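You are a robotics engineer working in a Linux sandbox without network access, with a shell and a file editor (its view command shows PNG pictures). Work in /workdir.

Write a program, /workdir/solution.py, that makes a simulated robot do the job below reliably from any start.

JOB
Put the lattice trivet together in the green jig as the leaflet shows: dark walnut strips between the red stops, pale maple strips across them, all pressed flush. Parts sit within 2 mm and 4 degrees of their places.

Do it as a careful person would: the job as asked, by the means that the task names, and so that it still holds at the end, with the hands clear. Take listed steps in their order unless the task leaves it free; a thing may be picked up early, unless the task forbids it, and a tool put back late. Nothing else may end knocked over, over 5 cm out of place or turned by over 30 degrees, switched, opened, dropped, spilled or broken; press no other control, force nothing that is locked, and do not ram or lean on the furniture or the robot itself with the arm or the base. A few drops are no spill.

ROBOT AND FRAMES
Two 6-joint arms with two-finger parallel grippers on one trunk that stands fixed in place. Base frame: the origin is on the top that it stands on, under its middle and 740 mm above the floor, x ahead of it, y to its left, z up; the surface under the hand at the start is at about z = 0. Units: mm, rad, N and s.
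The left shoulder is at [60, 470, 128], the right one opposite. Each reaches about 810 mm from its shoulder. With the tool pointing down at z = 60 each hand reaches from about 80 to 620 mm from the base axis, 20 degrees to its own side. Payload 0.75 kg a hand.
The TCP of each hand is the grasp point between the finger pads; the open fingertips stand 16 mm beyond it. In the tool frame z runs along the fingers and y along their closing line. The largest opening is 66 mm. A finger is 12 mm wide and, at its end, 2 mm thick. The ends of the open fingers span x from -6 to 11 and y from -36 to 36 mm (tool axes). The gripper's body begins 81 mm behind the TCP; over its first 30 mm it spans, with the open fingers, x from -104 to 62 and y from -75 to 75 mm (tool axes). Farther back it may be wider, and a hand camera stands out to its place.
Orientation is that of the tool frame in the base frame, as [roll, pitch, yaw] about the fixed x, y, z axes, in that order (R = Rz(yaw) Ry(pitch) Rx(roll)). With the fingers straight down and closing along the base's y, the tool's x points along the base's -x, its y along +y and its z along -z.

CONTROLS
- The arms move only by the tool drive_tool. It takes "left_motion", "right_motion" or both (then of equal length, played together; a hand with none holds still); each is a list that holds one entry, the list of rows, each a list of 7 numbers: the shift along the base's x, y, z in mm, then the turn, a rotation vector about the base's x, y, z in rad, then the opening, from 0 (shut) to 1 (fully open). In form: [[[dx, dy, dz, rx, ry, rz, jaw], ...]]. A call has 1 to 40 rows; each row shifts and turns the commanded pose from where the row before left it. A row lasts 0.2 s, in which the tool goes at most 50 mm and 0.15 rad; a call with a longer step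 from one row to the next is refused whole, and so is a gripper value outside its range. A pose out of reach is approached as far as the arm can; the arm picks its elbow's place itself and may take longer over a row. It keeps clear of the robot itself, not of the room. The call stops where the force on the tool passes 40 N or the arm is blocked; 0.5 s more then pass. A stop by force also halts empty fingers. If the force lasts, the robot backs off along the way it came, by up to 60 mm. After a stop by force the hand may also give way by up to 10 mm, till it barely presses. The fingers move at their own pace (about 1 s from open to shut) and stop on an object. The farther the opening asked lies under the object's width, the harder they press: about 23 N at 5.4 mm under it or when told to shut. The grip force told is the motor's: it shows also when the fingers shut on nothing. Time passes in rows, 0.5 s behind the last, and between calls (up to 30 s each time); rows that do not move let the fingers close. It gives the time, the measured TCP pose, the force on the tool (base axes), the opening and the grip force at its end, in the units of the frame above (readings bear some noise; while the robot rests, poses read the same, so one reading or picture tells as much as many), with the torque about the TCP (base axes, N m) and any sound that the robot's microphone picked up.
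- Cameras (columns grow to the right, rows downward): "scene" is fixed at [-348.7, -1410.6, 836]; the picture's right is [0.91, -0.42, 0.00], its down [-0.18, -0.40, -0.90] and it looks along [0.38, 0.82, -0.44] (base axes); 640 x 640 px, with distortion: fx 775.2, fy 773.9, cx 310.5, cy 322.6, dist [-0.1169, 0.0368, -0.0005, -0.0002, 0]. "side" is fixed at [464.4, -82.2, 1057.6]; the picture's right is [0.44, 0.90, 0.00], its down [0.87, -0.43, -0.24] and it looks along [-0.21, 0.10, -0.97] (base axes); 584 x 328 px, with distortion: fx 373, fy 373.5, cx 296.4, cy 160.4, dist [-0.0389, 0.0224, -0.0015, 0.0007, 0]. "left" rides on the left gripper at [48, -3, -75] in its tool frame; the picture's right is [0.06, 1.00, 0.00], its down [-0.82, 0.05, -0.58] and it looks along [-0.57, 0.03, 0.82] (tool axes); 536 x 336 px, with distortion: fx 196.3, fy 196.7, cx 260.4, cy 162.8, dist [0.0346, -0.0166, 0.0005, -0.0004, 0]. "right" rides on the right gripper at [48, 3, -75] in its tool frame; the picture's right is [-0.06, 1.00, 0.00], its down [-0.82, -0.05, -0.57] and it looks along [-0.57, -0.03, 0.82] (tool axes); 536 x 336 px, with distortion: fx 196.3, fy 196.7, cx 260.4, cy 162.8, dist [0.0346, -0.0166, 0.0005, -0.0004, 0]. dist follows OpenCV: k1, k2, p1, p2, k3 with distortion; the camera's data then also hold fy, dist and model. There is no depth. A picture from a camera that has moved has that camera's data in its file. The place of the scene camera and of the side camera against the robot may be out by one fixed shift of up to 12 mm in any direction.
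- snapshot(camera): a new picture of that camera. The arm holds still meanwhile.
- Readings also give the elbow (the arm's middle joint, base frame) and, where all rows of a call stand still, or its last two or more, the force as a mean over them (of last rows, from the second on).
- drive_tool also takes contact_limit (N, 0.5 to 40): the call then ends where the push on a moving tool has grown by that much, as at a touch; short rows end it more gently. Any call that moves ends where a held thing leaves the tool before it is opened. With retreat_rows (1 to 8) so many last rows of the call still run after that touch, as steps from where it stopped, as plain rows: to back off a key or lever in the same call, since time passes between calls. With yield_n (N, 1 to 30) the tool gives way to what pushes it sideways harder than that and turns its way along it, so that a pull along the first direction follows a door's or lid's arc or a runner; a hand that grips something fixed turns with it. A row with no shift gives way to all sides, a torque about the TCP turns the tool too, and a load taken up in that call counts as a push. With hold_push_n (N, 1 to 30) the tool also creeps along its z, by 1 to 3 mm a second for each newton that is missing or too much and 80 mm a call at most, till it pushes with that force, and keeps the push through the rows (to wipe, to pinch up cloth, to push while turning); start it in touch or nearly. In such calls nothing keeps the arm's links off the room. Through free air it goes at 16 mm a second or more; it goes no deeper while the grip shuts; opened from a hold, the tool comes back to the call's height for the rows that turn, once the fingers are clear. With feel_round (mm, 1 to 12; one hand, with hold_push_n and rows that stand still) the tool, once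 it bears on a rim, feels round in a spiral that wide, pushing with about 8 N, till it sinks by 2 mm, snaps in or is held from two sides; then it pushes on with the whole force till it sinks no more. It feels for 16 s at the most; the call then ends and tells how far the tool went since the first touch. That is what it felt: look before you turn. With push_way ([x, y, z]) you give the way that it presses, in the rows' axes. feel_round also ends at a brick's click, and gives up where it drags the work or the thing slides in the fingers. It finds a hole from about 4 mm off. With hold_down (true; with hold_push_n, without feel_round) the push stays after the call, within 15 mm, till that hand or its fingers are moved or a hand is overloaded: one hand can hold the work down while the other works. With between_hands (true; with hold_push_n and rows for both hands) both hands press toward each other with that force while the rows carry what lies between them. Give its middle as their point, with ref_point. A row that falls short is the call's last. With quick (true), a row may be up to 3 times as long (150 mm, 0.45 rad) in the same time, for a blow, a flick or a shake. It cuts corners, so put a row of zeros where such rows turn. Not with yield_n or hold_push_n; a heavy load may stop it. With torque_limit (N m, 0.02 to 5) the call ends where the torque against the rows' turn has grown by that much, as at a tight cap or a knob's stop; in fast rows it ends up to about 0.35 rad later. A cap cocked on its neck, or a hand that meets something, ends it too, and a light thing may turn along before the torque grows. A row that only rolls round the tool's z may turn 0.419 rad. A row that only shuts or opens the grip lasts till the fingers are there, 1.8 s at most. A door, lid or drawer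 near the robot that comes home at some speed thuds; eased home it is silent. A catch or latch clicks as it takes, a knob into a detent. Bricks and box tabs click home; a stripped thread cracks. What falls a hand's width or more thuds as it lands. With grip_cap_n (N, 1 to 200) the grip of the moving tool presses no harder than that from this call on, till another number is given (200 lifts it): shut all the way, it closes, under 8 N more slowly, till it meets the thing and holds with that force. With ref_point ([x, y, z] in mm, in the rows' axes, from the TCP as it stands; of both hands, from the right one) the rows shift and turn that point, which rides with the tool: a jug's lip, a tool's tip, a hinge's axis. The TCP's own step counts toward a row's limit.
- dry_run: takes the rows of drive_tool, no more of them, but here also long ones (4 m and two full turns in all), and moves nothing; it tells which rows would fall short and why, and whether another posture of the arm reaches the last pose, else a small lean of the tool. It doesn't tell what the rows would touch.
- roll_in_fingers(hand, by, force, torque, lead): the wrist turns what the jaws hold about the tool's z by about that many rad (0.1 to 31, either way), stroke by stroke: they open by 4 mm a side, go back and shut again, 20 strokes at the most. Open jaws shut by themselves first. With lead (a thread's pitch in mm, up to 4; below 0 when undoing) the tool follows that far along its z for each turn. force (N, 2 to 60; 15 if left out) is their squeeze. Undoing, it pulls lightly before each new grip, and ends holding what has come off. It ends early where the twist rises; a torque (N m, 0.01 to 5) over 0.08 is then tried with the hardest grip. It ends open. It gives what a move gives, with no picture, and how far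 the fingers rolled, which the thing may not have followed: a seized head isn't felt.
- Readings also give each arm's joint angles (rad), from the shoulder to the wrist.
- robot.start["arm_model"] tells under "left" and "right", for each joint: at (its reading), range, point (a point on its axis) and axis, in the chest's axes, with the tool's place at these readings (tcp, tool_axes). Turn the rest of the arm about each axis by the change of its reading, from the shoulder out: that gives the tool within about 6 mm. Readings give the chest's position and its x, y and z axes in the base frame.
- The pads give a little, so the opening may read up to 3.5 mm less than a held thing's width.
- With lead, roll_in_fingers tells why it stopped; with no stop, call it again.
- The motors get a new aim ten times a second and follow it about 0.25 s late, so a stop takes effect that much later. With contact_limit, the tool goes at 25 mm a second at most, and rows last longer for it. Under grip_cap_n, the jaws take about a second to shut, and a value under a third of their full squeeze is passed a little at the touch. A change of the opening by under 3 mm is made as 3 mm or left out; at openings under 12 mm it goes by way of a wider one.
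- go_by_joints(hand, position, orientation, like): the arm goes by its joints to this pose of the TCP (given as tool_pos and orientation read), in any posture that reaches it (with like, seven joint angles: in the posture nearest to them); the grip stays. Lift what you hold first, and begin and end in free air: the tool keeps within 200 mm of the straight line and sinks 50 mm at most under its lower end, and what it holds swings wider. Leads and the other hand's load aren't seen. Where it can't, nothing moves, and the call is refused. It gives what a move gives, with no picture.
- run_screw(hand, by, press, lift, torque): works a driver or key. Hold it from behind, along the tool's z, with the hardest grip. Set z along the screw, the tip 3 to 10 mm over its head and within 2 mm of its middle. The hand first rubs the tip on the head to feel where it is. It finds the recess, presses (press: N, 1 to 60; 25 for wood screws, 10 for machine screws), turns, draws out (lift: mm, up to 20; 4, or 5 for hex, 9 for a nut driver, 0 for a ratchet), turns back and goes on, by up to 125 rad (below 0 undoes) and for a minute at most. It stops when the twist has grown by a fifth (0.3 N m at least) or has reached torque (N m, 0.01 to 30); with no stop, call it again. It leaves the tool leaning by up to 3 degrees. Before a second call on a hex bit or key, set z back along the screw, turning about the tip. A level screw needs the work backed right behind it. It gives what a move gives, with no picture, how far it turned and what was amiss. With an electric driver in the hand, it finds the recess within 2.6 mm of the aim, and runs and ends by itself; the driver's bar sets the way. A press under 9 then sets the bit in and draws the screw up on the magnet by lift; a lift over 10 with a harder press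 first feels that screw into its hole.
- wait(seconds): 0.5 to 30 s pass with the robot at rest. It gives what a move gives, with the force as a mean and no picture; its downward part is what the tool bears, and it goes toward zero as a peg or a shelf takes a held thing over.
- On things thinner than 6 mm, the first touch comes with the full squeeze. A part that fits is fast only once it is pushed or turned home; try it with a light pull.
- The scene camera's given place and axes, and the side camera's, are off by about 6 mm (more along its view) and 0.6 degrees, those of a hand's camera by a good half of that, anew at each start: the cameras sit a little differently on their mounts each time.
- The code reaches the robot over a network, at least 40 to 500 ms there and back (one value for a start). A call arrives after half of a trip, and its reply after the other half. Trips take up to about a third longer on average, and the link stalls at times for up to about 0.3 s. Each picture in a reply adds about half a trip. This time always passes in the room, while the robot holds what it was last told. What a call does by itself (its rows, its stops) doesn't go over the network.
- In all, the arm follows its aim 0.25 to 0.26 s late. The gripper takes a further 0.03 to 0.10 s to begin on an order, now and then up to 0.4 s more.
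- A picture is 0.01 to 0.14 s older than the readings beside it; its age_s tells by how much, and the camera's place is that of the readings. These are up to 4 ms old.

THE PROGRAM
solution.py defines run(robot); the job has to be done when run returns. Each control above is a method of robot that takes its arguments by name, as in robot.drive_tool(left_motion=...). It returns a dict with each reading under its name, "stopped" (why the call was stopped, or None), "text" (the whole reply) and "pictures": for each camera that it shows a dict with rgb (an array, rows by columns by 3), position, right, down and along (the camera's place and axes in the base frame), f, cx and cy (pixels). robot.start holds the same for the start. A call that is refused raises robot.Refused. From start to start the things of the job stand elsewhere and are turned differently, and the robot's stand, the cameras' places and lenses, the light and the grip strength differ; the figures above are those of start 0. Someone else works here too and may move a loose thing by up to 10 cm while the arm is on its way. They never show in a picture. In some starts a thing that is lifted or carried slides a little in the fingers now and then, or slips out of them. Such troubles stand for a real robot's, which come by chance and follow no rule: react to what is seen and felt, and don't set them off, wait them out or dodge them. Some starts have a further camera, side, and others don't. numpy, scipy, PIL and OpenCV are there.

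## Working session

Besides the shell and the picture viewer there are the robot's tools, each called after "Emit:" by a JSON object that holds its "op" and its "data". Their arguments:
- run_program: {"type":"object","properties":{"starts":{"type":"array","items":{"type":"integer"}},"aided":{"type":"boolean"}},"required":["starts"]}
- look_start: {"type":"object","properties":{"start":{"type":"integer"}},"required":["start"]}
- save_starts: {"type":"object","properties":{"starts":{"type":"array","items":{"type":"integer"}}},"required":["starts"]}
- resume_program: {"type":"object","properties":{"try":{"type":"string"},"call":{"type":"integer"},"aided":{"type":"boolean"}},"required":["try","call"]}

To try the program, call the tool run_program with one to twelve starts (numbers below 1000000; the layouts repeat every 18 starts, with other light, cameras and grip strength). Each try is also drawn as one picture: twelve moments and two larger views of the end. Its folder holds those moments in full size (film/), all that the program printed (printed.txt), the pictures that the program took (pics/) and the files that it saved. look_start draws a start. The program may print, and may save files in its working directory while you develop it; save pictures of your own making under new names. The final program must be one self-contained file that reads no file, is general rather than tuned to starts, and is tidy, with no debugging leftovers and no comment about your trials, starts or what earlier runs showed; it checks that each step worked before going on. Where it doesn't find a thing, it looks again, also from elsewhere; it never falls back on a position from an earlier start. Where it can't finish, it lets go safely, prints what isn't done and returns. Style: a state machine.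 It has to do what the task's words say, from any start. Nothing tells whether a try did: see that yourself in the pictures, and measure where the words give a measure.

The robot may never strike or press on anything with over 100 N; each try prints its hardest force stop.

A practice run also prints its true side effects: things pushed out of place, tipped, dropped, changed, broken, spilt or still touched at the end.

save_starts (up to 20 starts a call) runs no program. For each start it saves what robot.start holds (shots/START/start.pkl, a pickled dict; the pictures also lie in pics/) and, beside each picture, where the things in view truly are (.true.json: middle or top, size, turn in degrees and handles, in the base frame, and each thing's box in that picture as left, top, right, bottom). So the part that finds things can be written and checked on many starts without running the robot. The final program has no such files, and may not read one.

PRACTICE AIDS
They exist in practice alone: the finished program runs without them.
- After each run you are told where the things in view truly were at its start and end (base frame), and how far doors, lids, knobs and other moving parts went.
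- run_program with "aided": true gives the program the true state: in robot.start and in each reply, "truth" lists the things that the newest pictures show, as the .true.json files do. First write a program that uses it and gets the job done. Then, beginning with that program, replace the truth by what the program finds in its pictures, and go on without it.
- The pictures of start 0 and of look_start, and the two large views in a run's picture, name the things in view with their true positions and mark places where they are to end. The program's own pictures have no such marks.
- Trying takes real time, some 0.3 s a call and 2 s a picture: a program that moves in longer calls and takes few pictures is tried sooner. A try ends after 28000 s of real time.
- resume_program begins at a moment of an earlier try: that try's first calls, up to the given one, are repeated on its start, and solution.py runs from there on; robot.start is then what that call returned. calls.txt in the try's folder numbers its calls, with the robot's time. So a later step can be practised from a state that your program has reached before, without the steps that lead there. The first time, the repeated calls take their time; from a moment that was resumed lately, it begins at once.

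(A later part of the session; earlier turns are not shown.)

```bash
cd /workdir/dev; wc -l p*.py dbg.py; cat build.sh; cat p1.py
```

```text
   96 p1.py
  549 p2.py
  229 p3.py
  156 p4.py
  560 p5.py
   31 probe1.py
   25 probe2.py
   24 probe3.py
   83 dbg.py
 1753 total
#!/bin/bash
cd /workdir/dev
if [ "$1" = final ]; then cat p1.py p2.py p3.py p4.py p5.py | grep -v '#DBG' > ../solution.py
else cat p1.py p2.py p3.py p4.py p5.py dbg.py > ../solution.py; fi
python -m py_compile ../solution.py && wc -l ../solution.py
"""Assembles the lattice trivet in its jig.

The arms are soft and their readings are off, so every fine move is closed over
the hand cameras: edge models of the jig, the strips and the fingertips are
fitted to the pictures.  A state machine (class Job) takes each strip through
finding, gripping, carrying, seating, pressing and checking.

Units are mm, rad and N.  Poses are 4 x 4 matrices; a small change of a pose is
a shift and a rotation vector about the pose's own origin, in world axes.
"""
import itertools
from contextlib import suppress
from dataclasses import dataclass, replace
from enum import Enum, auto

import cv2
import numpy as np
from scipy.spatial import ConvexHull
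from scipy.spatial.transform import Rotation

DEG, QUARTER = np.pi / 180, np.pi / 2

# The kit.  A strip's frame lies in its middle: x along it, z up as it is built in.
PITCH = 42.0
LONG, SHORT = 208.0, 124.0
WIDTH, HEIGHT = 14.0, 18.0
NOTCH, CHAMFER = 14.4, 1.5
# The jig's frame lies in the middle of its plate's top, y along the walnut strips.
PLATE_HALF, PLATE_TOP = 124.0, 12.0
BLOCK_HALF, BLOCK_TOP = 13.7, 3.7

# The gripper: opening and the middle of the fingers' ends in the tool frame.
FULL_OPENING = 66.0
TIP = np.array([3.0, 0.0, 16.5])


# ---------------------------------------------------------------- poses

def rotation(vector):
    return cv2.Rodrigues(np.asarray(vector, float))[0]


def frame(position=(0, 0, 0), axes=np.eye(3)):
    pose = np.eye(4)
    pose[:3, :3], pose[:3, 3] = axes, position
    return pose


def level(x, y, z, yaw):
    return frame((x, y, z), rotation((0, 0, yaw)))


def rolled(pose, angle):
    return pose @ frame(axes=rotation((angle, 0, 0)))


def raised(pose, height):
    return frame((0, 0, height)) @ pose


def inverse(pose):
    return frame(-pose[:3, :3].T @ pose[:3, 3], pose[:3, :3].T)


def moved(pose, change):
    return frame(pose[:3, 3] + change[:3], rotation(change[3:]) @ pose[:3, :3])


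def gap(goal, pose):
    """The change that takes pose to goal."""
    turn = Rotation.from_matrix(goal[:3, :3] @ pose[:3, :3].T).as_rotvec()
    return np.r_[goal[:3, 3] - pose[:3, 3], turn]


def apply(pose, points):
    return np.asarray(points, float) @ pose[:3, :3].T + pose[:3, 3]


def heading(pose):
    return np.arctan2(pose[1, 0], pose[0, 0])


def wrap(angle, period=2 * np.pi):
    return (angle + period / 2) % period - period / 2


def spread(pose, shift, turn, pivot=None):
    """Covariance of a pose from deviations in mm and degrees along its own axes."""
    axes = np.kron(np.eye(2), pose[:3, :3])
    if pivot is not None:
        axes[:3, 3:] = np.cross(pose[:3, :3].T, pose[:3, 3] - pivot).T
    sigma = np.r_[np.broadcast_to(shift, 3), np.broadcast_to(turn, 3) * DEG]
    return axes @ np.diag(sigma ** 2) @ axes.T


HALF_TURN = level(0, 0, 0, np.pi)
```

```bash
cd /workdir/dev; cat p2.py
```

```text
# ---------------------------------------------------------------- edge models

BLOCK, STOP, PLATE, WALNUT, MAPLE, FINGER, TOOTH, ANY = range(8)
# For each kind of edge: the mix of red, green and blue that is larger inside than
# outside, and the least step that counts, as a share of the brightness there.
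# A TOOTH of a walnut strip stands out from the notch behind it; ANY is any change of colour.
EDGE_MIX = np.array([[1, -1, 0], [1, -1, 0], [-1, 1, 0], [.6, -1.5, .4], [0, 0, 1],
                     [-.33, -.33, -.33], [.33, .33, .33], [0, 0, 0]], np.float32)
EDGE_STEP = np.array([0.05, 0.15, 0.05, 0.045, 0.025, 0.2, 0.06, 0.07])
SPACING = 2.5


@dataclass
class Shape:
    """Points on the edges of a rigid thing, and the boxes that it fills."""
    point: np.ndarray
    tangent: np.ndarray
    faces: np.ndarray
    kind: np.ndarray
    boxes: np.ndarray


def shape_of(parts):
    """Builds a Shape from convex parts, each a kind and its corners."""
    boxes = np.array([[np.min(c, axis=0), np.max(c, axis=0)] for _, c in parts], float)
    rows = []
    for kind, corners in parts:
        hull = ConvexHull(corners)
        for i, simplex in enumerate(hull.simplices):
            for k, j in enumerate(hull.neighbors[i]):
                one, other = hull.equations[i, :3], hull.equations[j, :3]
                a, b = hull.points[np.delete(simplex, k)]
                length = np.linalg.norm(b - a)
                if j < i or one @ other > 0.999 or length < 6:
                    continue
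                for s in np.linspace(2, length - 2, int(length / SPACING)):
                    rows.append(np.r_[a + (b - a) * s / length, (b - a) / length, one, other, kind])
    rows = np.array(rows)
    point, faces = rows[:, :3], rows[:, 6:12].reshape(-1, 2, 3)
    keep = np.ones(len(rows), bool)
    if len({kind for kind, _ in parts}) == 1:
        # Where two parts of one piece of wood meet, there is no edge.
        for k in (0, 1):
            probe = (point + 0.2 * faces[:, k] - 0.1 * faces[:, 1 - k])[:, None]
            square = abs(faces[:, k]).max(1) > 0.99
            keep &= ~(square & ((probe > boxes[:, 0]) & (probe < boxes[:, 1])).all(2).any(1))
    return Shape(point[keep], rows[keep, 3:6], faces[keep], rows[keep, 12].astype(int), boxes)


def box_corners(xs, ys, zs):
    return list(itertools.product(xs, ys, zs))


def jig_shape():
    parts = [(PLATE, box_corners((-PLATE_HALF, PLATE_HALF), (-PLATE_HALF, PLATE_HALF), (-PLATE_TOP, 0)))]
    for x, y in itertools.product((np.arange(4) - 1.5) * PITCH, repeat=2):
        corners = []
        for half, zs in ((BLOCK_HALF, (0, BLOCK_TOP - CHAMFER)), (BLOCK_HALF - CHAMFER, (BLOCK_TOP,))):
            corners += box_corners((x - half, x + half), (y - half, y + half), zs)
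        parts.append((BLOCK, corners))
    for row, side in itertools.product(range(-2, 3), (-1, 1)):
        y = (LONG if abs(row) < 2 else SHORT) / 2 + 0.4
        section = ((y, 0), (y, 3.2), (y + 1.4, 4.6), (y + 8.8, 4.6), (y + 8.8, 0))
        parts.append((STOP, [(row * PITCH + x, side * v, z) for x in (-6, 6) for v, z in section]))
    return shape_of(parts)


def strip_shape(wood, length):
    """Walnut strips have their notches up, maple strips down."""
    up = 1 if wood == WALNUT else -1
    sides, half = (-WIDTH / 2, WIDTH / 2), HEIGHT / 2
    parts = [(wood, box_corners((-length / 2, length / 2), sides, (-up * half, 0)))]
    count = int(length / PITCH) + 1
    notches = (np.arange(count) - (count - 1) / 2) * PITCH
    for a, b in zip(np.r_[-length / 2, notches + NOTCH / 2], np.r_[notches - NOTCH / 2, length / 2]):
        top = (a + CHAMFER * (a > -length / 2), b - CHAMFER * (b < length / 2))
        parts.append((wood, box_corners((a, b), sides, (0, up * (half - CHAMFER)))
                      + box_corners(top, sides, (up * half,))))
    return shape_of(parts)


JIG = jig_shape()
STOPS = slice(-10, None)
STRIPS = {(wood, length): strip_shape(wood, length)
          for wood in (WALNUT, MAPLE) for length in (LONG, SHORT)}

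# One finger's outline as the hand camera sees it, y counted from its pad outward.
FINGER_FAR = np.array([[-1.9, 0.1, 16.6], [-16.4, 4.1, -23.4]])
FINGER_END = np.array([[-1.9, 0.1, 16.6], [7.5, 0.1, 16.6]])
FINGER_NEAR = np.array([[7.9, 2.0, 16.6], [14.2, 14.3, -13.4]])
FINGER_COVER = np.array([[-30.0, 7.0, -58.0], [-1.9, 0.1, 16.6], [7.9, 0.1, 16.6], [7.9, 2.0, 16.6],
                         [19.2, 23.5, -36.0], [20.0, 110.0, -36.0], [-30.0, 110.0, -58.0]])


@dataclass(eq=False)
class Body:
    """A shape at a pose.  With a covariance, a fit may move it.

    A tracked body is known closely enough for any edge of the picture to count as its own.
    """
    shape: Shape
    pose: np.ndarray
    cov: np.ndarray = None
    tracked: bool = False
    shown: int = 0
    support: float = 0.0
    ends: tuple = (False, False)


class Strip(Body):
    """A strip of the kit at a pose."""

    def __init__(self, wood, length, pose, cov=None, tracked=False):
        super().__init__(STRIPS[wood, length], pose, cov, tracked)
        self.wood, self.length = wood, length

    @property
    def kind(self):
        return self.wood, self.length

    @property
    def roll(self):
        """By how many quarter turns about its length it is from standing as it is built in."""
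        return round(np.arctan2(self.pose[2, 1], self.pose[2, 2]) / QUARTER)

    def bed(self):
        """A frame in its middle with x along it and y level; a slight slope counts as none."""
        slope = np.arcsin(self.pose[2, 0])
        tilt = rotation((0, -slope * (abs(slope) > 2 * DEG), 0))
        return level(*self.pose[:3, 3], heading(self.pose)) @ frame(axes=tilt)

    def at(self, pose, cov=None, tracked=False):
        return Strip(self.wood, self.length, pose, cov, tracked)

    def facing(self, direction):
        """The strip's pose, turned end for end if its x points against a direction."""
        return self.pose if self.pose[:3, 0] @ direction > 0 else self.pose @ HALF_TURN

    def line(self):
        return apply(self.pose, np.linspace((-self.length / 2, 0, 0), (self.length / 2, 0, 0), 15))

    def distance(self, points):
        """How far points lie from the strip's middle line, seen from above."""
        local = apply(inverse(level(*self.pose[:3, 3], heading(self.pose))), points)
        return np.hypot(np.maximum(abs(local[..., 0]) - self.length / 2, 0), local[..., 1])

    def miss(self, goal):
        """Where its two ends lie from those of a goal pose: along, across and up."""
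        ends = np.array([[-self.length / 2, 0, 0], [self.length / 2, 0, 0]])
        return apply(inverse(goal) @ self.facing(goal[:3, 0]), ends) - ends

    def is_borne_out(self):
        """Whether the last fit found the strip's edges where they should be."""
        return self.support > (0.88 if self.wood == MAPLE else 0.72) and self.shown > 40

    def is_clear(self):
        return self.is_borne_out() and all(self.ends)


# ---------------------------------------------------------------- pictures

class Picture:
    """A hand camera's picture and its lens."""

    def __init__(self, data):
        self.rgb = cv2.GaussianBlur(data["rgb"].astype(np.float32), (0, 0), 0.6)
        self.focal = np.array([data["f"], data.get("fy", data["f"])])
        self.middle = np.array([data["cx"], data["cy"]])
        self.dist = np.array(data.get("dist", np.zeros(5)), float)
        axes = np.array([data["right"], data["down"], data["along"]]).T
        self.read_pose = frame(data["position"], Rotation.from_matrix(axes).as_matrix())
        self.free = np.ones(self.rgb.shape[:2], np.uint8)

    def project(self, camera, points):
        local = (points - camera[:3, 3]) @ camera[:3, :3]
        depth = np.maximum(local[..., 2], 0.3 * np.linalg.norm(local, axis=-1))
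        x, y = local[..., 0] / depth, local[..., 1] / depth
        r = np.minimum(x * x + y * y, 3.0)
        k1, k2, p1, p2, k3 = self.dist
        scale = 1 + r * (k1 + r * (k2 + r * k3))
        return np.stack([x * scale + 2 * p1 * x * y + p2 * (r + 2 * x * x),
                         y * scale + 2 * p2 * x * y + p1 * (r + 2 * y * y)], -1) * self.focal + self.middle

    def colours(self, pixels):
        return cv2.remap(self.rgb, pixels.astype(np.float32), None, cv2.INTER_LINEAR,
                         borderMode=cv2.BORDER_REPLICATE)

    def is_free(self, pixels):
        """Whether pixels lie in the picture and clear of the fingers."""
        x, y = np.moveaxis(np.rint(pixels).astype(int), -1, 0)
        rows, columns = self.free.shape
        inside = (x > 1) & (x < columns - 2) & (y > 1) & (y < rows - 2)
        return inside & (self.free[y * inside, x * inside] > 0)

    def hide_fingers(self, mount, opening):
        self.free[:] = 1
        for side in (-1, 1):
            corners = (FINGER_COVER + (0, opening / 2, 0)) * (1, side, 1)
            outline = np.concatenate([np.linspace(a, b, 12) for a, b in zip(corners, np.roll(corners, -1, 0))])
            cv2.fillPoly(self.free, [np.rint(self.project(mount, outline)).astype(np.int32)], 0)
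        self.free = cv2.erode(self.free, np.ones((7, 7), np.uint8))

    def normals(self, camera, points, tangents, outward):
        """Pixels of edge points, the edges' outward normals there and pixels per mm along them."""
        pixels = self.project(camera, points)
        along = (self.project(camera, points + 0.1 * tangents) - pixels) / 0.1
        scale = np.linalg.norm(along, axis=1) + 1e-9
        normals = along[:, ::-1] * (-1, 1) / scale[:, None]
        side = ((self.project(camera, points + 0.1 * outward) - pixels) * normals).sum(1)
        return pixels, normals * np.where(side < 0, -1, 1)[:, None], scale

    def steps(self, pixels, normals, kinds, reach):
        """Offsets along the normals, and each edge's step there in units of the least that counts."""
        offsets = np.arange(-reach - 1, reach + 1.01, 0.25)
        probes = pixels[:, None] + offsets[:, None] * normals[:, None]
        colours, free = self.colours(probes), self.is_free(probes)
        change, mean = colours[:, :-8] - colours[:, 8:], (colours[:, :-8] + colours[:, 8:]) / 2 + 1
        steps = (change * EDGE_MIX[kinds][:, None]).sum(2)
        # A change of hue weighs more than one of brightness, which a shadow makes too.
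        hue = change - mean * (change.sum(2) / mean.sum(2))[..., None]
        steps = np.where((kinds == ANY)[:, None], np.hypot(change.mean(2), 2 * np.linalg.norm(hue, axis=2)), steps)
        least = EDGE_STEP[kinds] * colours.mean((1, 2)) + np.where(kinds == ANY, 4, 1)
        return offsets[4:-4], steps * free[:, :-8] * free[:, 8:] / least[:, None]

    def find_edges(self, pixels, normals, kinds, reach):
        """Searches along each normal; gives the edge's pixel and whether there is one."""
        offsets, steps = self.steps(pixels, normals, kinds, reach)
        best = (steps * np.exp(-0.5 * (offsets / reach) ** 2)).argmax(1)
        peak = steps[np.arange(len(best)), best]
        share = np.maximum(steps - 0.6 * peak[:, None], 0) * (abs(offsets - offsets[best, None]) <= 2)
        shift = (share * offsets).sum(1) / (share.sum(1) + 1e-9)
        return pixels + shift[:, None] * normals, (peak > 1) & (abs(offsets[best]) < reach)

    def slopes(self, camera, points, normals):
        """How far a point's image moves along its normal for each mm that the point moves."""
        pixels = self.project(camera, points)
        return np.stack([((self.project(camera, points + 0.01 * axis) - pixels) * normals).sum(1) / 0.01
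                         for axis in np.eye(3)], 1)

    def plan_view(self, camera, ground):
        """Colours at a grid of world points, and where the picture shows them well."""
        pixels = self.project(camera, ground)
        rays = ground - camera[:3, 3]
        rays /= np.linalg.norm(rays, axis=-1, keepdims=True)
        return self.colours(pixels) + 1, self.is_free(pixels) & (rays[..., 2] < -0.3) & (rays @ camera[:3, 2] > 0.5)


def crosses_boxes(eye, points, body, margin, beyond, parts=slice(None)):
    """Whether the rays from the eye to the points (or on, beyond them) pass through parts of a body."""
    back = inverse(body.pose)
    start = apply(back, eye)
    rays = (apply(back, points) - start)[:, None] + 1e-9
    one = (body.shape.boxes[parts, 0] - margin - start) / rays
    other = (body.shape.boxes[parts, 1] + margin - start) / rays
    enter, leave = np.minimum(one, other).max(2), np.maximum(one, other).min(2)
    return ((enter < leave) & (leave > 0) & (beyond | (enter < 1))).any(1)


def visible_edges(picture, camera, body, others):
    """A body's edge points that the picture should show, with pixels, normals, kinds and weights."""
    shape, eye = body.shape, camera[:3, 3]
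    facing = np.einsum("ij,ikj->ik", apply(inverse(body.pose), eye) - shape.point, shape.faces)
    use = facing[:, 0] * facing[:, 1] < 0
    outward = shape.faces.sum(1)
    if shape.kind[0] == MAPLE and not body.tracked:
        # Maple hardly stands out from the bench, but its lit top does from all around it.
        upward = shape.faces @ body.pose[2, :3] > 0.8
        use = (upward & (facing > 0)).any(1)
        outward = (shape.faces * ~upward[..., None]).sum(1)
    index = np.flatnonzero(use)
    points = apply(body.pose, shape.point[index])
    rays = points - eye
    use = picture.is_free(picture.project(camera, points))
    use &= rays @ camera[:3, 2] > 0.5 * np.linalg.norm(rays, axis=1)
    index, points = index[use], points[use]
    use = ~crosses_boxes(eye, points, body, -0.8, False)
    kinds = np.where(body.tracked, ANY, shape.kind[index])
    if shape.kind[0] == WALNUT or body.tracked:
        # An edge with more of the same strip behind it shows only at the teeth of a walnut strip.
        backed, rays = crosses_boxes(eye, points, body, -0.8, True), points - eye
        kinds[backed & (np.hypot(*rays[:, :2].T) > -rays[:, 2])] = TOOTH
        use &= ~backed | (body.tracked and shape.kind[0] == WALNUT) & (abs(shape.tangent[index, 1]) > 0.9)
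    for other in others:
        alike = shape.kind[0] == other.shape.kind[0] and (body.tracked or shape.kind[0] == WALNUT)
        if other is not body:
            use &= ~crosses_boxes(eye, points, other, 1.0, shape is JIG or alike)
        if body.tracked and other.shape is JIG:
            use &= ~crosses_boxes(eye, points, other, 2.5, True, STOPS)
    index, points = index[use], points[use]
    axes = body.pose[:3, :3].T
    pixels, normals, scale = picture.normals(camera, points, shape.tangent[index] @ axes, outward[index] @ axes)
    return index, pixels, normals, kinds[use], np.minimum(1, scale * SPACING / 4)


def fit(picture, camera, camera_cov, bodies, reaches, blockers=()):
    """Moves the camera and the loose bodies till the bodies' edges lie on the picture's.

    The edges are searched within each of the reaches (pixels) in turn.  Each body gets its
    pose, covariance and the share of its edges that the picture bears out.  Returns the
    camera's pose and covariance.
    """
    eye = Body(None, camera, camera_cov)
    loose = [b for b in [eye, *bodies] if b.cov is not None]
    column = {id(b): 6 * i for i, b in enumerate(loose)}
    expected = [b.pose for b in loose]
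    size = 6 * len(loose) + len(EDGE_STEP)
    prior = np.eye(size) / 0.3 ** 2
    for i, b in enumerate(loose):
        prior[6 * i:6 * i + 6, 6 * i:6 * i + 6] = np.linalg.inv(b.cov)
    # Blur and glare make each kind of thing look a little larger or smaller than it is.
    swell = np.zeros(len(EDGE_STEP))
    information = prior
    for reach in reaches:
        edges = []
        for body in bodies:
            index, pixels, normals, kinds, weight = visible_edges(picture, eye.pose, body, [*bodies, *blockers])
            body.shown, body.support, body.ends = len(index), 0.0, (False, False)
            if len(index):
                target, found = picture.find_edges(pixels, normals, kinds, reach)
                edges.append((body, index, target, normals, kinds, weight, found))
        for _ in range(3):
            information = prior.copy()
            pull = prior @ np.concatenate([gap(e, b.pose) for e, b in zip(expected, loose)] + [-swell])
            for body, index, target, normals, kinds, weight, found in edges:
                points = apply(body.pose, body.shape.point[index])
                miss = ((target - picture.project(eye.pose, points)) * normals).sum(1) - swell[kinds]
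                slopes = picture.slopes(eye.pose, points, normals)
                rows = np.zeros((len(index), size))
                rows[np.arange(len(index)), 6 * len(loose) + kinds] = 1
                for sign, b in ((-1, eye), (1, body)):
                    if id(b) in column:
                        rows[:, column[id(b)]:column[id(b)] + 6] = sign * np.c_[
                            slopes, np.cross(points - b.pose[:3, 3], slopes)]
                noise = reach / 5
                trust = found * weight / (noise ** 2 + miss ** 2)
                information += rows.T @ (rows * trust[:, None])
                pull += rows.T @ (trust * miss)
            change = np.linalg.solve(information, pull)
            for i, b in enumerate(loose):
                b.pose = moved(b.pose, change[6 * i:6 * i + 6])
            swell += change[6 * len(loose):]
    cov = np.linalg.inv(information)
    for i, b in enumerate(loose):
        b.cov = cov[6 * i:6 * i + 6, 6 * i:6 * i + 6]
    for body, index, target, normals, kinds, weight, found in edges:
        miss = ((target - picture.project(eye.pose, apply(body.pose, body.shape.point[index]))) * normals).sum(1)
        good = found & (abs(miss - swell[kinds]) < 1.3)
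        body.support = float(weight @ good / weight.sum())
        if body.shape is not JIG and good.any():
            body.ends = ends_shown(picture, body, index[good], target[good], normals[good])
    return eye.pose, eye.cov


def ends_shown(picture, strip, index, pixels, normals):
    """For each end of a strip: whether its edge was found, with another colour beyond it."""
    shape, kind = strip.shape, strip.wood
    probes = pixels[:, None] + np.array([-2.0, 3.0, 6.0])[:, None] * normals[:, None]
    colours = picture.colours(probes)
    tone = colours @ EDGE_MIX[kind]
    plain = np.median(tone[:, 0]) - tone[:, 1:].max(1) > EDGE_STEP[kind] * colours.mean()
    plain = (plain | strip.tracked) & picture.is_free(probes[:, 1]) & (abs(shape.tangent[index, 1]) > 0.9)
    x = shape.point[index, 0] / shape.boxes[0, 1, 0]
    return tuple(bool((plain & (side * x > 0.999)).sum() >= 2) for side in (-1, 1))


# ---------------------------------------------------------------- finding things

def find_mount(picture, nominal, opening):
    """Where the camera truly sits on the tool, from the fingertips in its picture; or None."""
    points, tangents, outward = [], [], []
    for side in (-1, 1):
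        for (a, b), count in ((FINGER_FAR, 14), (FINGER_END, 8), (FINGER_NEAR, 14)):
            for share in np.linspace(0.15, 0.85, count):
                point = a + (b - a) * share
                points.append((point + (0, opening / 2, 0)) * (1, side, 1))
                tangents.append((b - a) * (1, side, 1) / np.linalg.norm(b - a))
                outward.append((point - (3, 4, 4)) * (1, side, 1))
    points, tangents, outward = np.array(points), np.array(tangents), np.array(outward)
    kinds = np.full(len(points), FINGER)
    _, normals, _ = picture.normals(nominal, points, tangents, outward)
    shifts = np.array(list(itertools.product(np.arange(-11, 11.1, 1.0), np.arange(-11, 11.1, 1.0),
                                             np.arange(-14, 14.1, 2.0))))
    pixels = picture.project(nominal, points - shifts[:, None])
    inner, outer = (picture.colours(pixels + s * normals).mean(2) + 5 for s in (-2.0, 2.0))
    mount = frame(nominal[:3, 3] + shifts[np.minimum(np.log(outer / inner), 0.7).sum(1).argmax()], nominal[:3, :3])
    prior = np.linalg.inv(spread(nominal, 5, 0.3))
    for reach in (4, 3, 2.5, 2.5):
        pixels, normals, _ = picture.normals(mount, points, tangents, outward)
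        target, found = picture.find_edges(pixels, normals, kinds, reach)
        miss = ((target - pixels) * normals).sum(1)
        slopes = picture.slopes(mount, points, normals)
        rows = -np.c_[slopes, np.cross(points - mount[:3, 3], slopes)]
        trust = found / ((reach / 4) ** 2 + miss ** 2)
        mount = moved(mount, np.linalg.solve(prior + rows.T @ (rows * trust[:, None]),
                                             prior @ gap(nominal, mount) + rows.T @ (trust * miss)))
    return mount if np.mean(found & (abs(miss) < 0.8)) > 0.7 else None


def ground_grid(middle, half, step, z):
    ticks = np.arange(-half, half + 0.1, step)
    x, y = np.meshgrid(middle[0] + ticks, middle[1] + ticks)
    return np.stack([x, y, np.full_like(x, z)], -1)


def greenness(colours):
    red, green, blue = np.moveaxis(colours, -1, 0)
    return ((2 * green - red - blue) > 0.055 * colours.sum(-1)) & (green > 0.97 * red)


def find_jig(picture, camera):
    """The jig's pose as seen from a roughly known camera pose, or None."""
    step = 3.0
    ground = ground_grid(camera[:2, 3] + 150 * camera[:2, 2], 600, step, PLATE_TOP)
    colours, valid = picture.plan_view(camera, ground)
    green = (np.where(greenness(colours), 1, -1) * valid).astype(np.float32)
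    around = ground_grid((0, 0), 195, step, 0)
    guesses = []
    for yaw in np.arange(-45, 45, 3) * DEG:
        local = abs(apply(level(0, 0, 0, -yaw), around)[..., :2])
        block = (abs(local % PITCH - PITCH / 2) < BLOCK_HALF).all(-1) & (local < 2 * PITCH).all(-1)
        out = local.max(-1) - PLATE_HALF
        pattern = np.select([block, out < 0, out < 18], [-2, 1, -0.5]).astype(np.float32)
        score = cv2.filter2D(green, -1, pattern, borderType=cv2.BORDER_CONSTANT)
        guesses.append((score.max(), *ground.reshape(-1, 3)[score.argmax()], yaw))
    _, x, y, z, yaw = max(guesses)
    best, most = None, 0
    for quarter, dx, dy in [(q, *d) for d in ((0, 0), (7, 0), (-7, 0), (0, 7), (0, -7)) for q in (0, 1)]:
        pose = level(x + dx, y + dy, z, yaw + quarter * np.pi / 2)
        jig = Body(JIG, pose, spread(pose, 12, 4))
        fit(picture, camera, None, [jig], (10, 8, 5, 3, 2.5))
        if jig.support > most and jig.shown > 250:
            best, most = jig, jig.support
        if quarter and most > 0.85:
            break
    return best.pose if most > 0.7 else None


def bar_guesses(picture, camera, wood, middle, half, z):
    """Places where the plan view shows a bar of this wood's colour: (length, pose), best first."""
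    step = 2.0
    ground = ground_grid(middle, half, step, z + (HEIGHT / 2 if wood == MAPLE else 3))
    colours, valid = picture.plan_view(camera, ground)
    if wood == MAPLE:
        tone, flank, enough = np.log(colours[..., 2]), 6, 0.12
    else:
        dark = -np.log(colours[..., 1])
        tone, flank, enough = dark - 0.6 * (colours[..., 0] < 1.12 * colours[..., 1]), 8, 0.4
    tone = np.where(valid, tone, np.nan).astype(np.float32)
    size = tone.shape[0]
    centre = (size - 1) / 2
    guesses = []
    for yaw in np.arange(-90, 90, 3.0):
        turned = cv2.warpAffine(tone, cv2.getRotationMatrix2D((centre, centre), yaw, 1), (size, size),
                                borderValue=np.nan)
        core = np.minimum(np.roll(turned, 1, 0), np.roll(turned, -1, 0))
        ridge = core - np.maximum(np.roll(turned, flank, 0), np.roll(turned, -flank, 0))
        vote = np.nan_to_num(np.clip(ridge / enough, 0, 1) - 0.4).astype(np.float32)
        for length in (LONG, SHORT):
            inner, outer = (cv2.boxFilter(vote, -1, (int(n / step) | 1, 1), normalize=False,
                                          borderType=cv2.BORDER_CONSTANT) for n in (length, length + 40))
            score = 2 * inner - outer
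            peaks = (score == cv2.dilate(score, np.ones((9, 41), np.uint8))) & (inner > 12)
            for row, col in zip(*np.nonzero(peaks)):
                pose = level(*middle[:2], z, yaw * DEG) @ frame(((col - centre) * step, (row - centre) * step, 0))
                guesses.append((score[row, col], length, pose))
    return [guess[1:] for guess in sorted(guesses, key=lambda guess: -guess[0])]


def refit(picture, camera, strip, others):
    """Fits a loose strip to a picture, from the best of a few starts along its length."""
    near = picture.focal[0] / np.linalg.norm(strip.pose[:3, 3] - camera[:3, 3])
    doubt = np.sqrt(strip.pose[:3, 0] @ strip.cov[:3, :3] @ strip.pose[:3, 0])
    trials = []
    for shift in (0, -doubt, doubt, -2 * doubt, 2 * doubt):
        trial = strip.at(strip.pose @ frame((shift, 0, 0)), strip.cov)
        fit(picture, camera, None, [trial], (3 + 4 * near, 3 + 2 * near, 3, 2.5), others)
        trials.append(trial)
        if trial.support < 0.4 or trial.is_clear():
            break
    return max(trials, key=lambda trial: trial.support + 0.2 * sum(trial.ends))


def track(picture, camera, strip, others):
    """Fits a strip that may have shifted a little: tries many poses by its covariance, refines the best."""
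    strip = strip.at(strip.pose, strip.cov, True)
    root, draws = np.linalg.cholesky(strip.cov), np.random.default_rng(0).standard_normal((12000, 6))
    expected = strip.pose
    for scale in (1.0, 0.3):
        index, pixels, normals, kinds, weight = visible_edges(picture, camera, strip, others)
        if len(index) < 10:
            return strip
        offsets, steps = picture.steps(pixels, normals, kinds, 30)
        merit = cv2.GaussianBlur((steps / (2 + abs(steps))).astype(np.float32), (9, 1), 2)
        # The few edges that run across the strip are all that tell its place along it.
        weight = weight * np.where(abs(strip.shape.tangent[index, 1]) > 0.9, 4, 1)
        points = apply(strip.pose, strip.shape.point[index])
        slopes = picture.slopes(camera, points, normals)
        changes = scale * np.r_[draws, draws[:4000] / 4] @ root.T
        shifts = changes @ np.c_[slopes, np.cross(points - strip.pose[:3, 3], slopes)].T
        columns = np.clip(np.rint((shifts - offsets[0]) * 4), 0, len(offsets) - 1).astype(int)
        unlikely = np.linalg.norm(np.linalg.solve(root, (changes + gap(strip.pose, expected)).T), axis=0)
        score = merit[np.arange(len(index)), columns] @ weight - 1.5 * unlikely
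        strip.pose = moved(strip.pose, changes[score.argmax()])
    fit(picture, camera, None, [strip], (2.5, 2.5, 2), others)
    return strip


def examine(picture, camera, strip, others):
    """Fits a strip that may have fallen, on each of its four sides; gives the best fit."""
    bed = strip.bed()
    doubt = spread(bed, (6, 4, 7), (6, 4, 3))
    trials = [refit(picture, camera, strip.at(rolled(bed, quarter * QUARTER), doubt), others) for quarter in range(4)]
    return max(trials, key=lambda trial: trial.support + 0.1 * sum(trial.ends))


def find_fallen(picture, camera, kind, middle, half, others):
    """A strip of one kind that lies on any side, on the bench or on other things; or None."""
    wood, length = kind
    tried = []
    for z in HEIGHT / 2 + np.array([0, 15, 30]):
        guesses = [Strip(*kind, pose) for size, pose in bar_guesses(picture, camera, wood, middle, half, z)
                   if size == length]
        fresh = []
        for guess in guesses:
            known = [other for other in others if isinstance(other, Strip) and other.wood == wood]
            if len(fresh) < 4 and not any(np.median(other.distance(guess.line())) < 10 for other in known + fresh):
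                fresh.append(guess)
        tried += [examine(picture, camera, guess, others) for guess in fresh]
    return max((strip for strip in tried if strip.is_clear()), key=lambda strip: strip.support, default=None)


def find_strips(picture, camera, wood, middle, half, others):
    """The strips of one wood that stand on the bench around a place and show from end to end."""
    found, tried = [], []
    for length, pose in bar_guesses(picture, camera, wood, middle, half, HEIGHT / 2):
        guess = Strip(wood, length, pose, spread(pose, (6, 5, 2.5), (0.5, 0.8, 3)))
        if any(np.mean(strip.distance(guess.line()) < 11) > 0.25 for strip in found):
            continue
        if any(other.length == length and other.distance(guess.line()).max() < 14 for other in tried):
            continue
        tried.append(guess)
        strip = refit(picture, camera, guess, [*others, *found])
        if strip.is_clear():
            found.append(strip)
        if len(tried) > len(found) + 8:
            break
    return found
```

```bash
cd /workdir/dev; cat p3.py p4.py
```

```text
# ---------------------------------------------------------------- arms

JOINTS = [0, 1, 3, 4, 5, 6]
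STIFFNESS = np.array([60.0, 310.0, 300.0, 60.0, 60.0, 30.0]) * 1000
ROW_SHIFT, ROW_TURN = 48.0, 0.14
REACH = 585.0
# How much each joint's sag and dead band may change over a move of one radian,
# and how far the tool strays from its aim in any one call.
LAG_DRIFT = np.array([1, 12, 12, 3, 4, 1, 4, 4, 3, 1.5, 1.5, 2]) * 1e-3
SCATTER = np.array([0.7, 0.7, 0.9, 2e-3, 2e-3, 2.5e-3])


class Stopped(Exception):
    """A move could not be made to its end."""


class Blocked(Stopped):
    """A move through what should be free air has ended on something."""


def fingers_at(pose, lean=0.0):
    """The tool with its fingertips at a pose: pointing down, looking along x, its wrist drawn back by lean."""
    return pose @ frame(axes=rotation((0, -lean, 0)) @ np.diag([-1.0, 1.0, -1.0])) @ frame(-TIP)


def drawn_back(tool, distance, sideways=0.0):
    """A pose of the tool, moved back along its fingers and toward its camera's side."""
    return tool @ frame((sideways, 0, -distance))


class Arm:
    """One arm: its kinematics, what its readings lack, and moves that allow for friction.

    A joint comes to rest short of its command by a sag and by a dead band against the
    way it went.  Both are learnt from each free move and added to the next.
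    """

    def __init__(self, robot, hand):
        self.robot, self.hand = robot, hand
        model, chest = robot.start["arm_model"][hand], np.array(robot.start["chest position"])
        self.points = np.array(model["point"])[JOINTS] + chest
        self.axes = np.array(model["axis"])[JOINTS]
        self.axes /= np.linalg.norm(self.axes, axis=1)[:, None]
        self.home = np.array(model["at"])[JOINTS]
        self.home_pose = frame(model["tcp"] + chest, Rotation.from_matrix(np.array(model["tool_axes"]).T).as_matrix())
        self.shoulder = self.points[1]
        self.side = np.sign(self.shoulder[1])
        self.offsets, self.error = np.zeros(6), np.zeros(6)
        self.sag, self.band = np.array([[0, -14, -10, 0, 0, 0], [5, 9, 6, 2, 2, 4]]) * 1e-3
        self.lag_cov = np.diag((LAG_DRIFT / 2) ** 2)
        self.take(robot.start)
        self.command, self.opening = self.angles, FULL_OPENING
        self.read_mount = inverse(self.read_pose) @ Picture(robot.start["pictures"][hand]).read_pose
        self.mount = None

    def take(self, reply):
        self.angles = np.array(reply[self.hand + "_joint angles"])[JOINTS]
        self.width = reply[self.hand + "_width"]
        self.force = np.array(reply[self.hand + "_ft_force"])
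        self.refine(frame(reply[self.hand + "_tool_pos"],
                          Rotation.from_euler("xyz", reply[self.hand + "_orientation"]).as_matrix()))

    def refine(self, read_pose):
        """Makes the joint angles agree with a reading of the tool's pose, which is finer than theirs."""
        self.read_pose = read_pose
        pose, slopes = self.forward(self.angles)
        self.angles = self.angles + np.linalg.solve(slopes, gap(read_pose, pose))

    def picture(self):
        """A new picture of the hand camera.  Its place tells how far the arm has crept."""
        picture = Picture(self.robot.snapshot(camera=self.hand)["pictures"][self.hand])
        self.refine(picture.read_pose @ inverse(self.read_mount))
        if self.mount is not None:
            picture.hide_fingers(self.mount, self.width)
        return picture

    def forward(self, angles):
        """The tool's pose at these joint angles, and how each joint changes it."""
        chain, points, axes = np.eye(4), [], []
        for point, axis, angle in zip(self.points, self.axes, angles - self.home):
            points.append(apply(chain, point))
            axes.append(chain[:3, :3] @ axis)
            turn = rotation(axis * angle)
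            chain = chain @ frame(point - turn @ point, turn)
        pose = chain @ self.home_pose
        return pose, np.hstack([np.cross(axes, pose[:3, 3] - points), axes]).T

    def solve(self, pose, angles):
        """The joint readings, near the given ones, at which the tool truly has this pose."""
        goal, angles = moved(pose, -self.error), angles + self.offsets
        for _ in range(40):
            there, slopes = self.forward(angles)
            step = np.linalg.solve(slopes, gap(goal, there))
            angles = angles + step / max(1, abs(step).max() / 0.3)
            if abs(step).max() < 1e-4:
                return angles - self.offsets
        raise Stopped("the pose is out of reach")

    @property
    def pose(self):
        return moved(self.forward(self.angles + self.offsets)[0], self.error)

    def wrist(self, pose):
        """Where the wrist lies from the shoulder at this pose of the tool."""
        return pose[:3, 3] - 200 * pose[:3, 2] - self.shoulder

    def stretch(self, pose):
        return np.linalg.norm(self.wrist(pose))

    def bearing(self, point):
        return np.arctan2(point[1] - self.shoulder[1], point[0] - self.shoulder[0])

    def twist(self, pose):
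        """The camera's heading, counted from straight away from the shoulder."""
        return wrap(heading(pose @ HALF_TURN) - self.bearing(pose[:3, 3]))

    def within_reach(self, pose):
        """The pose, shifted toward or away from the shoulder as far as need be."""
        wrist = self.wrist(pose)
        out = np.linalg.norm(wrist[:2])
        wanted = np.clip(out, 240, np.sqrt((REACH - 20) ** 2 - wrist[2] ** 2))
        return frame(np.r_[wrist[:2] * (wanted / out - 1), 0]) @ pose

    def line(self, start, goal, speed, about=np.eye(4)):
        """Poses from start to goal that ease in and out.  The frame about, on the tool, goes straight."""
        turn = self.twist(goal) + self.bearing(goal[:3, 3]) - self.twist(start) - self.bearing(start[:3, 3])
        turn = np.array([0, 0, 0, 0, 0, turn])
        rest = gap(moved(goal @ about, -turn), start @ about)
        count = int(max(np.linalg.norm(rest[:3]), 260 * np.linalg.norm((rest + turn)[3:])) * 1.5 / speed) + 2
        shares = (1 - np.cos(np.linspace(0, np.pi, count + 1)[1:])) / 2
        return [moved(moved(start @ about, rest * share), turn * share) @ inverse(about) for share in shares]

    def route(self, goals, speed=35.0, about=np.eye(4)):
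        starts = [self.pose, *goals]
        return [pose for start, goal in zip(starts, goals) for pose in self.line(start, goal, speed, about)]

    def rows(self, commands):
        poses = [self.forward(command)[0] for command in (self.command, *commands)]
        return [gap(pose, last) for last, pose in zip(poses, poses[1:])]

    def path(self, poses):
        """The joint angles at each of a row of poses."""
        return list(itertools.accumulate(poses, lambda last, pose: self.solve(pose, last), initial=self.angles))[1:]

    def can_follow(self, poses):
        """Asks the robot whether the tool can pass through these poses."""
        try:
            commands = self.path(poses)
        except Stopped:
            return False
        chosen = np.unique(np.linspace(0, len(poses) - 1, 36).round().astype(int))
        rows = [[*map(float, row), self.opening / FULL_OPENING] for row in self.rows([commands[i] for i in chosen])]
        text = self.robot.dry_run(**{self.hand + "_motion": [rows]})["text"]
        if "fall short" in text: print("   dry:", text[:200])  #DBG
        return "fall short" not in text

    def send(self, commands):
        """Plays joint commands as rows of the tool."""
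        rows = []
        for step in self.rows(commands):
            parts = int(max(np.linalg.norm(step[:3]) / ROW_SHIFT, np.linalg.norm(step[3:]) / ROW_TURN)) + 1
            rows += [[*map(float, step / parts), self.opening / FULL_OPENING]] * parts
        for first in range(0, len(rows), 40):
            reply = self.robot.drive_tool(**{self.hand + "_motion": [rows[first:first + 40]]})
            self.take(reply)
            if reply["stopped"]:
                self.command = self.angles
                raise Stopped(reply["stopped"])
        self.command = commands[-1]

    def follow(self, path, free=True):
        """Takes the joints along a path, one step a row; free tells that it should end without touching."""
        angles, way, commands = self.angles, np.zeros(6), []
        for goal in path:
            going = abs(goal - angles) > 1.2e-3
            way, angles = np.where(going, np.sign(goal - angles), way), np.where(going, goal, angles)
            commands.append(np.where(way, goal, angles) + self.sag + way * self.band)
        self.lag_cov += np.diag((LAG_DRIFT * (0.03 + np.linalg.norm(angles - self.angles))) ** 2)
        self.send(commands)
        miss = self.forward(self.angles)[0][:3, 3] - self.forward(path[-1])[0][:3, 3]
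        if np.linalg.norm(miss) > 40:
            self.command = self.angles
            raise Stopped("the arm fell short of its aim")
        if free and miss[2] > 4 and self.force[2] > 10:
            raise Blocked("something is in the way")
        if free and way.any():
            self.learn(way)

    def learn(self, way):
        """Updates sag and dead band from where the joints that moved have come to rest."""
        used = np.flatnonzero(way)
        rows = np.hstack([np.eye(6), np.diag(way)])[used]
        noise = (np.linalg.inv(self.forward(self.angles)[1]) * SCATTER)[used]
        gain = self.lag_cov @ rows.T @ np.linalg.inv(rows @ self.lag_cov @ rows.T + noise @ noise.T)
        change = gain @ (self.command - self.angles - self.sag - way * self.band)[used]
        self.sag, self.band = self.sag + change[:6], np.maximum(self.band + change[6:], 0)
        self.lag_cov -= gain @ rows @ self.lag_cov

    def go(self, *goals, speed=35.0, free=True, about=np.eye(4)):
        self.follow(self.path(self.route(goals, speed, about)), free)

    def approach(self, pose):
        """Comes down to a pose with a run-up of every joint, so that friction acts alike each time."""
        goal = self.solve(pose, self.angles)
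        down = goal - self.solve(raised(pose, 8), goal)
        run_up = np.where(down < -5e-4, -1, 1) * np.maximum(abs(down), 8e-3)
        self.follow([(self.angles + goal - run_up) / 2] + [goal - run_up * share for share in (1, 1, 0.7, 0.35, 0.1, 0)])

    def jump(self, pose):
        """Goes by the joints, which also makes the robot's commanded pose known."""
        command = self.solve(pose, self.angles) + self.sag
        goal = self.forward(command)[0]
        self.take(self.robot.go_by_joints(hand=self.hand, position=goal[:3, 3].tolist(),
                                          orientation=Rotation.from_matrix(goal[:3, :3]).as_euler("xyz").tolist(),
                                          like=np.insert(command, 2, 0).tolist()))
        self.command = command

    def set_opening(self, opening):
        if opening != self.opening:
            self.opening = opening
            self.send([self.command])

    def push(self, *forces):
        """Presses straight down from where the tool stands, with one force (N) a row."""
        yielding = -self.forward(self.angles)[1][2] / STIFFNESS
        friction = self.band * np.clip(yielding / 2e-4, -1, 1)
        self.send([self.angles + self.sag + force * yielding + (force > 0) * friction for force in forces])


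# ---------------------------------------------------------------- the bench

WOOD_NAMES = {WALNUT: "walnut", MAPLE: "maple"}


@dataclass(frozen=True)
class Slot:
    """The place of one strip in the jig."""
    wood: int
    row: int

    @property
    def length(self):
        return LONG if abs(self.row) < 2 else SHORT

    @property
    def kind(self):
        return self.wood, self.length

    def strip(self, jig):
        offset = self.row * PITCH
        x, y, yaw = (offset, 0, np.pi / 2) if self.wood == WALNUT else (0, offset, 0)
        return Strip(self.wood, self.length, jig @ level(x, y, HEIGHT / 2, yaw), tracked=True)

    def __str__(self):
        return f"{'long' if self.length == LONG else 'short'} {WOOD_NAMES[self.wood]} strip in row {self.row:+d}"


# The leaflet's steps, in its order.
STEPS = [[Slot(wood, row) for row in rows] for wood in (WALNUT, MAPLE) for rows in ((0, -1, 1), (-2, 2))]
KIT = {step[0].kind: len(step) for step in STEPS}

# Points on one finger in the tool frame, y counted from its pad outward, and on the gripper's rail.
FINGER_POINTS = np.array([[-2, 0, 16.5], [8, 0, 16.5], [-2, 2, 16.5], [8, 2, 16.5], [-5, 1, 7], [-5, 5, 7], [10, 5, 7]])
RAIL_POINTS = np.array(box_corners((-30, 0, 30), (-75, 75), (-81,)))


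class Bench:
    """What is known of the jig and the strips, and the looks that tell it."""

    def __init__(self, arms):
        self.arms = arms
        self.jig = None
        self.sightings = []
        self.loose = []
        self.filled = []

    def calibrate(self, arm, tool):
        """Adds a sighting of the tool in the jig's frame; refits all joint offsets and the jig's place."""
        for other, _, earlier in self.sightings:
            if other is arm and np.linalg.norm(gap(tool, earlier) * (1, 1, 1, 200, 200, 200)) < 60:
                return
        self.sightings.append((arm, arm.angles, tool))
        prior = np.diag(np.r_[np.tile([1, 1.5, 1.5, 3, 3, 3], 2) * DEG, 1e3, 1e3, 10] ** -2.0)
        weight = np.array([1.2, 1.2, 1.2, 0.25 * DEG, 0.25 * DEG, 0.25 * DEG]) ** -2
        for _ in range(4):
            information = prior.copy()
            pull = -prior @ np.concatenate([a.offsets for a in self.arms] + [np.zeros(3)])
            for seen_by, angles, seen in self.sightings:
                pose, slopes = seen_by.forward(angles + seen_by.offsets)
                x, y, _ = pose[:3, 3] - self.jig[:3, 3]
                rows = np.zeros((6, 15))
                first = 6 * self.arms.index(seen_by)
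                rows[:, first:first + 6] = slopes
                rows[[0, 1, 0, 1, 5], [12, 13, 14, 14, 14]] = -1, -1, y, -x, -1
                information += rows.T @ (rows * weight[:, None])
                pull += rows.T @ (weight * gap(self.jig @ seen, pose))
            change = np.linalg.solve(information, pull)
            for i, each in enumerate(self.arms):
                each.offsets = each.offsets + change[6 * i:6 * i + 6]
            self.jig = moved(self.jig, np.r_[change[12:14], 0, 0, 0, change[14]])

    def sight_jig(self, arm, picture):
        """Searches a whole picture for the jig and calibrates by it; tells whether it was there."""
        if arm.mount is None:
            arm.mount = find_mount(picture, arm.read_mount, arm.width)
            if arm.mount is None:
                return False
            picture.hide_fingers(arm.mount, arm.width)
        seen = find_jig(picture, arm.pose @ arm.mount)
        if seen is not None:
            seen = seen if seen[0, 0] > 0 else seen @ HALF_TURN
            if self.jig is None:
                self.jig = level(*seen[:2, 3], PLATE_TOP, heading(seen))
            self.calibrate(arm, inverse(seen) @ arm.pose)
        return seen is not None

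    def fixed(self):
        return [Body(JIG, self.jig)] + [slot.strip(self.jig) for slot in self.filled]

    def look(self, arm, held=None):
        """Takes a picture and, where it shows enough of the jig, corrects the arm's pose by it.

        A held strip is given at its pose in the tool frame.  Returns the picture and the camera's pose.
        """
        picture = arm.picture()
        arm.error = np.zeros(6)
        bodies, tool = self.fixed(), arm.pose
        blockers = self.loose + ([held.at(tool @ held.pose)] if held else [])
        camera, cov = fit(picture, tool @ arm.mount, spread(tool, 2.5, 0.7), bodies, (7, 5, 3, 2.5), blockers)
        if bodies[0].support > 0.7 and bodies[0].shown > 45:
            arm.error = gap(camera @ inverse(arm.mount), tool)
        DEBUG.look(self, arm, picture, camera, bodies, blockers)  #DBG
        return picture, arm.pose @ arm.mount

    def measure(self, picture, camera, slot):
        """The strip in a slot as a picture shows it, or None if it isn't to be seen there."""
        wanted = slot.strip(self.jig)
        others = [body for body in self.fixed() if not np.allclose(body.pose, wanted.pose) or body.shape is JIG]
        for shift, turn in (((0.3, 0.8, 2), (1, 1.5, 0.5)), ((4, 3, 3), (3, 2, 2))):
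            strip = track(picture, camera, wanted.at(wanted.pose, spread(wanted.pose, shift, turn)), others)
            DEBUG.show(picture, camera, [strip], f"slot{slot.wood}{slot.row:+d}")  #DBG
            if strip.support > 0.72 and strip.shown > 25:
                return strip
        return None

    def missing(self):
        """The kinds of which not every strip is accounted for."""
        return [kind for kind in KIT if sum(each.kind == kind for each in self.loose + self.filled) < KIT[kind]]

    def is_on_jig(self, strip):
        return abs(apply(inverse(self.jig), strip.line())[:, :2]).max(1).min() < PLATE_HALF

    def note(self, strip):
        """Takes in a sighting of a loose strip, in place of an older one."""
        x, y, _ = apply(inverse(self.jig), strip.pose[:3, 3])
        on_leaflet = x > PLATE_HALF and abs(y) < 150
        if on_leaflet or any(abs(strip.miss(slot.strip(self.jig).pose)).max() < 6 for slot in self.filled):
            return
        self.loose = [s for s in self.loose if np.median(s.distance(strip.line())) > 10] + [strip]
        alike = [each for each in self.loose + self.filled if each.kind == strip.kind]
        if len(alike) > KIT[strip.kind]:
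            self.loose.remove(alike[0])

    def spot(self, picture, camera, fallen):
        """Notes the loose strips that a picture shows from end to end; fallen ones too, if asked."""
        middle = camera[:2, 3] + 200 * camera[:2, 2]
        seen = [strip for wood in (WALNUT, MAPLE) for strip in find_strips(picture, camera, wood, middle, 280, self.fixed())
                if not self.is_on_jig(strip)]
        for strip in seen:
            self.note(strip)
        for kind in self.missing() if fallen else ():
            strip = find_fallen(picture, camera, kind, middle, 240, self.fixed() + self.loose)
            if strip is not None:
                seen.append(strip)  #DBG
                self.note(strip)
        DEBUG.show(picture, camera, seen, "spot")  #DBG

    def clashes(self, tool, opening, strip):
        """How many points of the gripper come down on something other than this strip."""
        fingers = [(FINGER_POINTS + (0, width / 2, 0)) * (1, side, 1) for side in (-1, 1) for width in (WIDTH + 2, opening)]
        points, above = apply(tool, np.concatenate([*fingers, RAIL_POINTS])), tool[:3, 3] + (0, 0, 1e5)
        return sum(crosses_boxes(above, points, body, 1.0, False).sum() for body in self.fixed() + self.loose
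                   if body is not strip)
```

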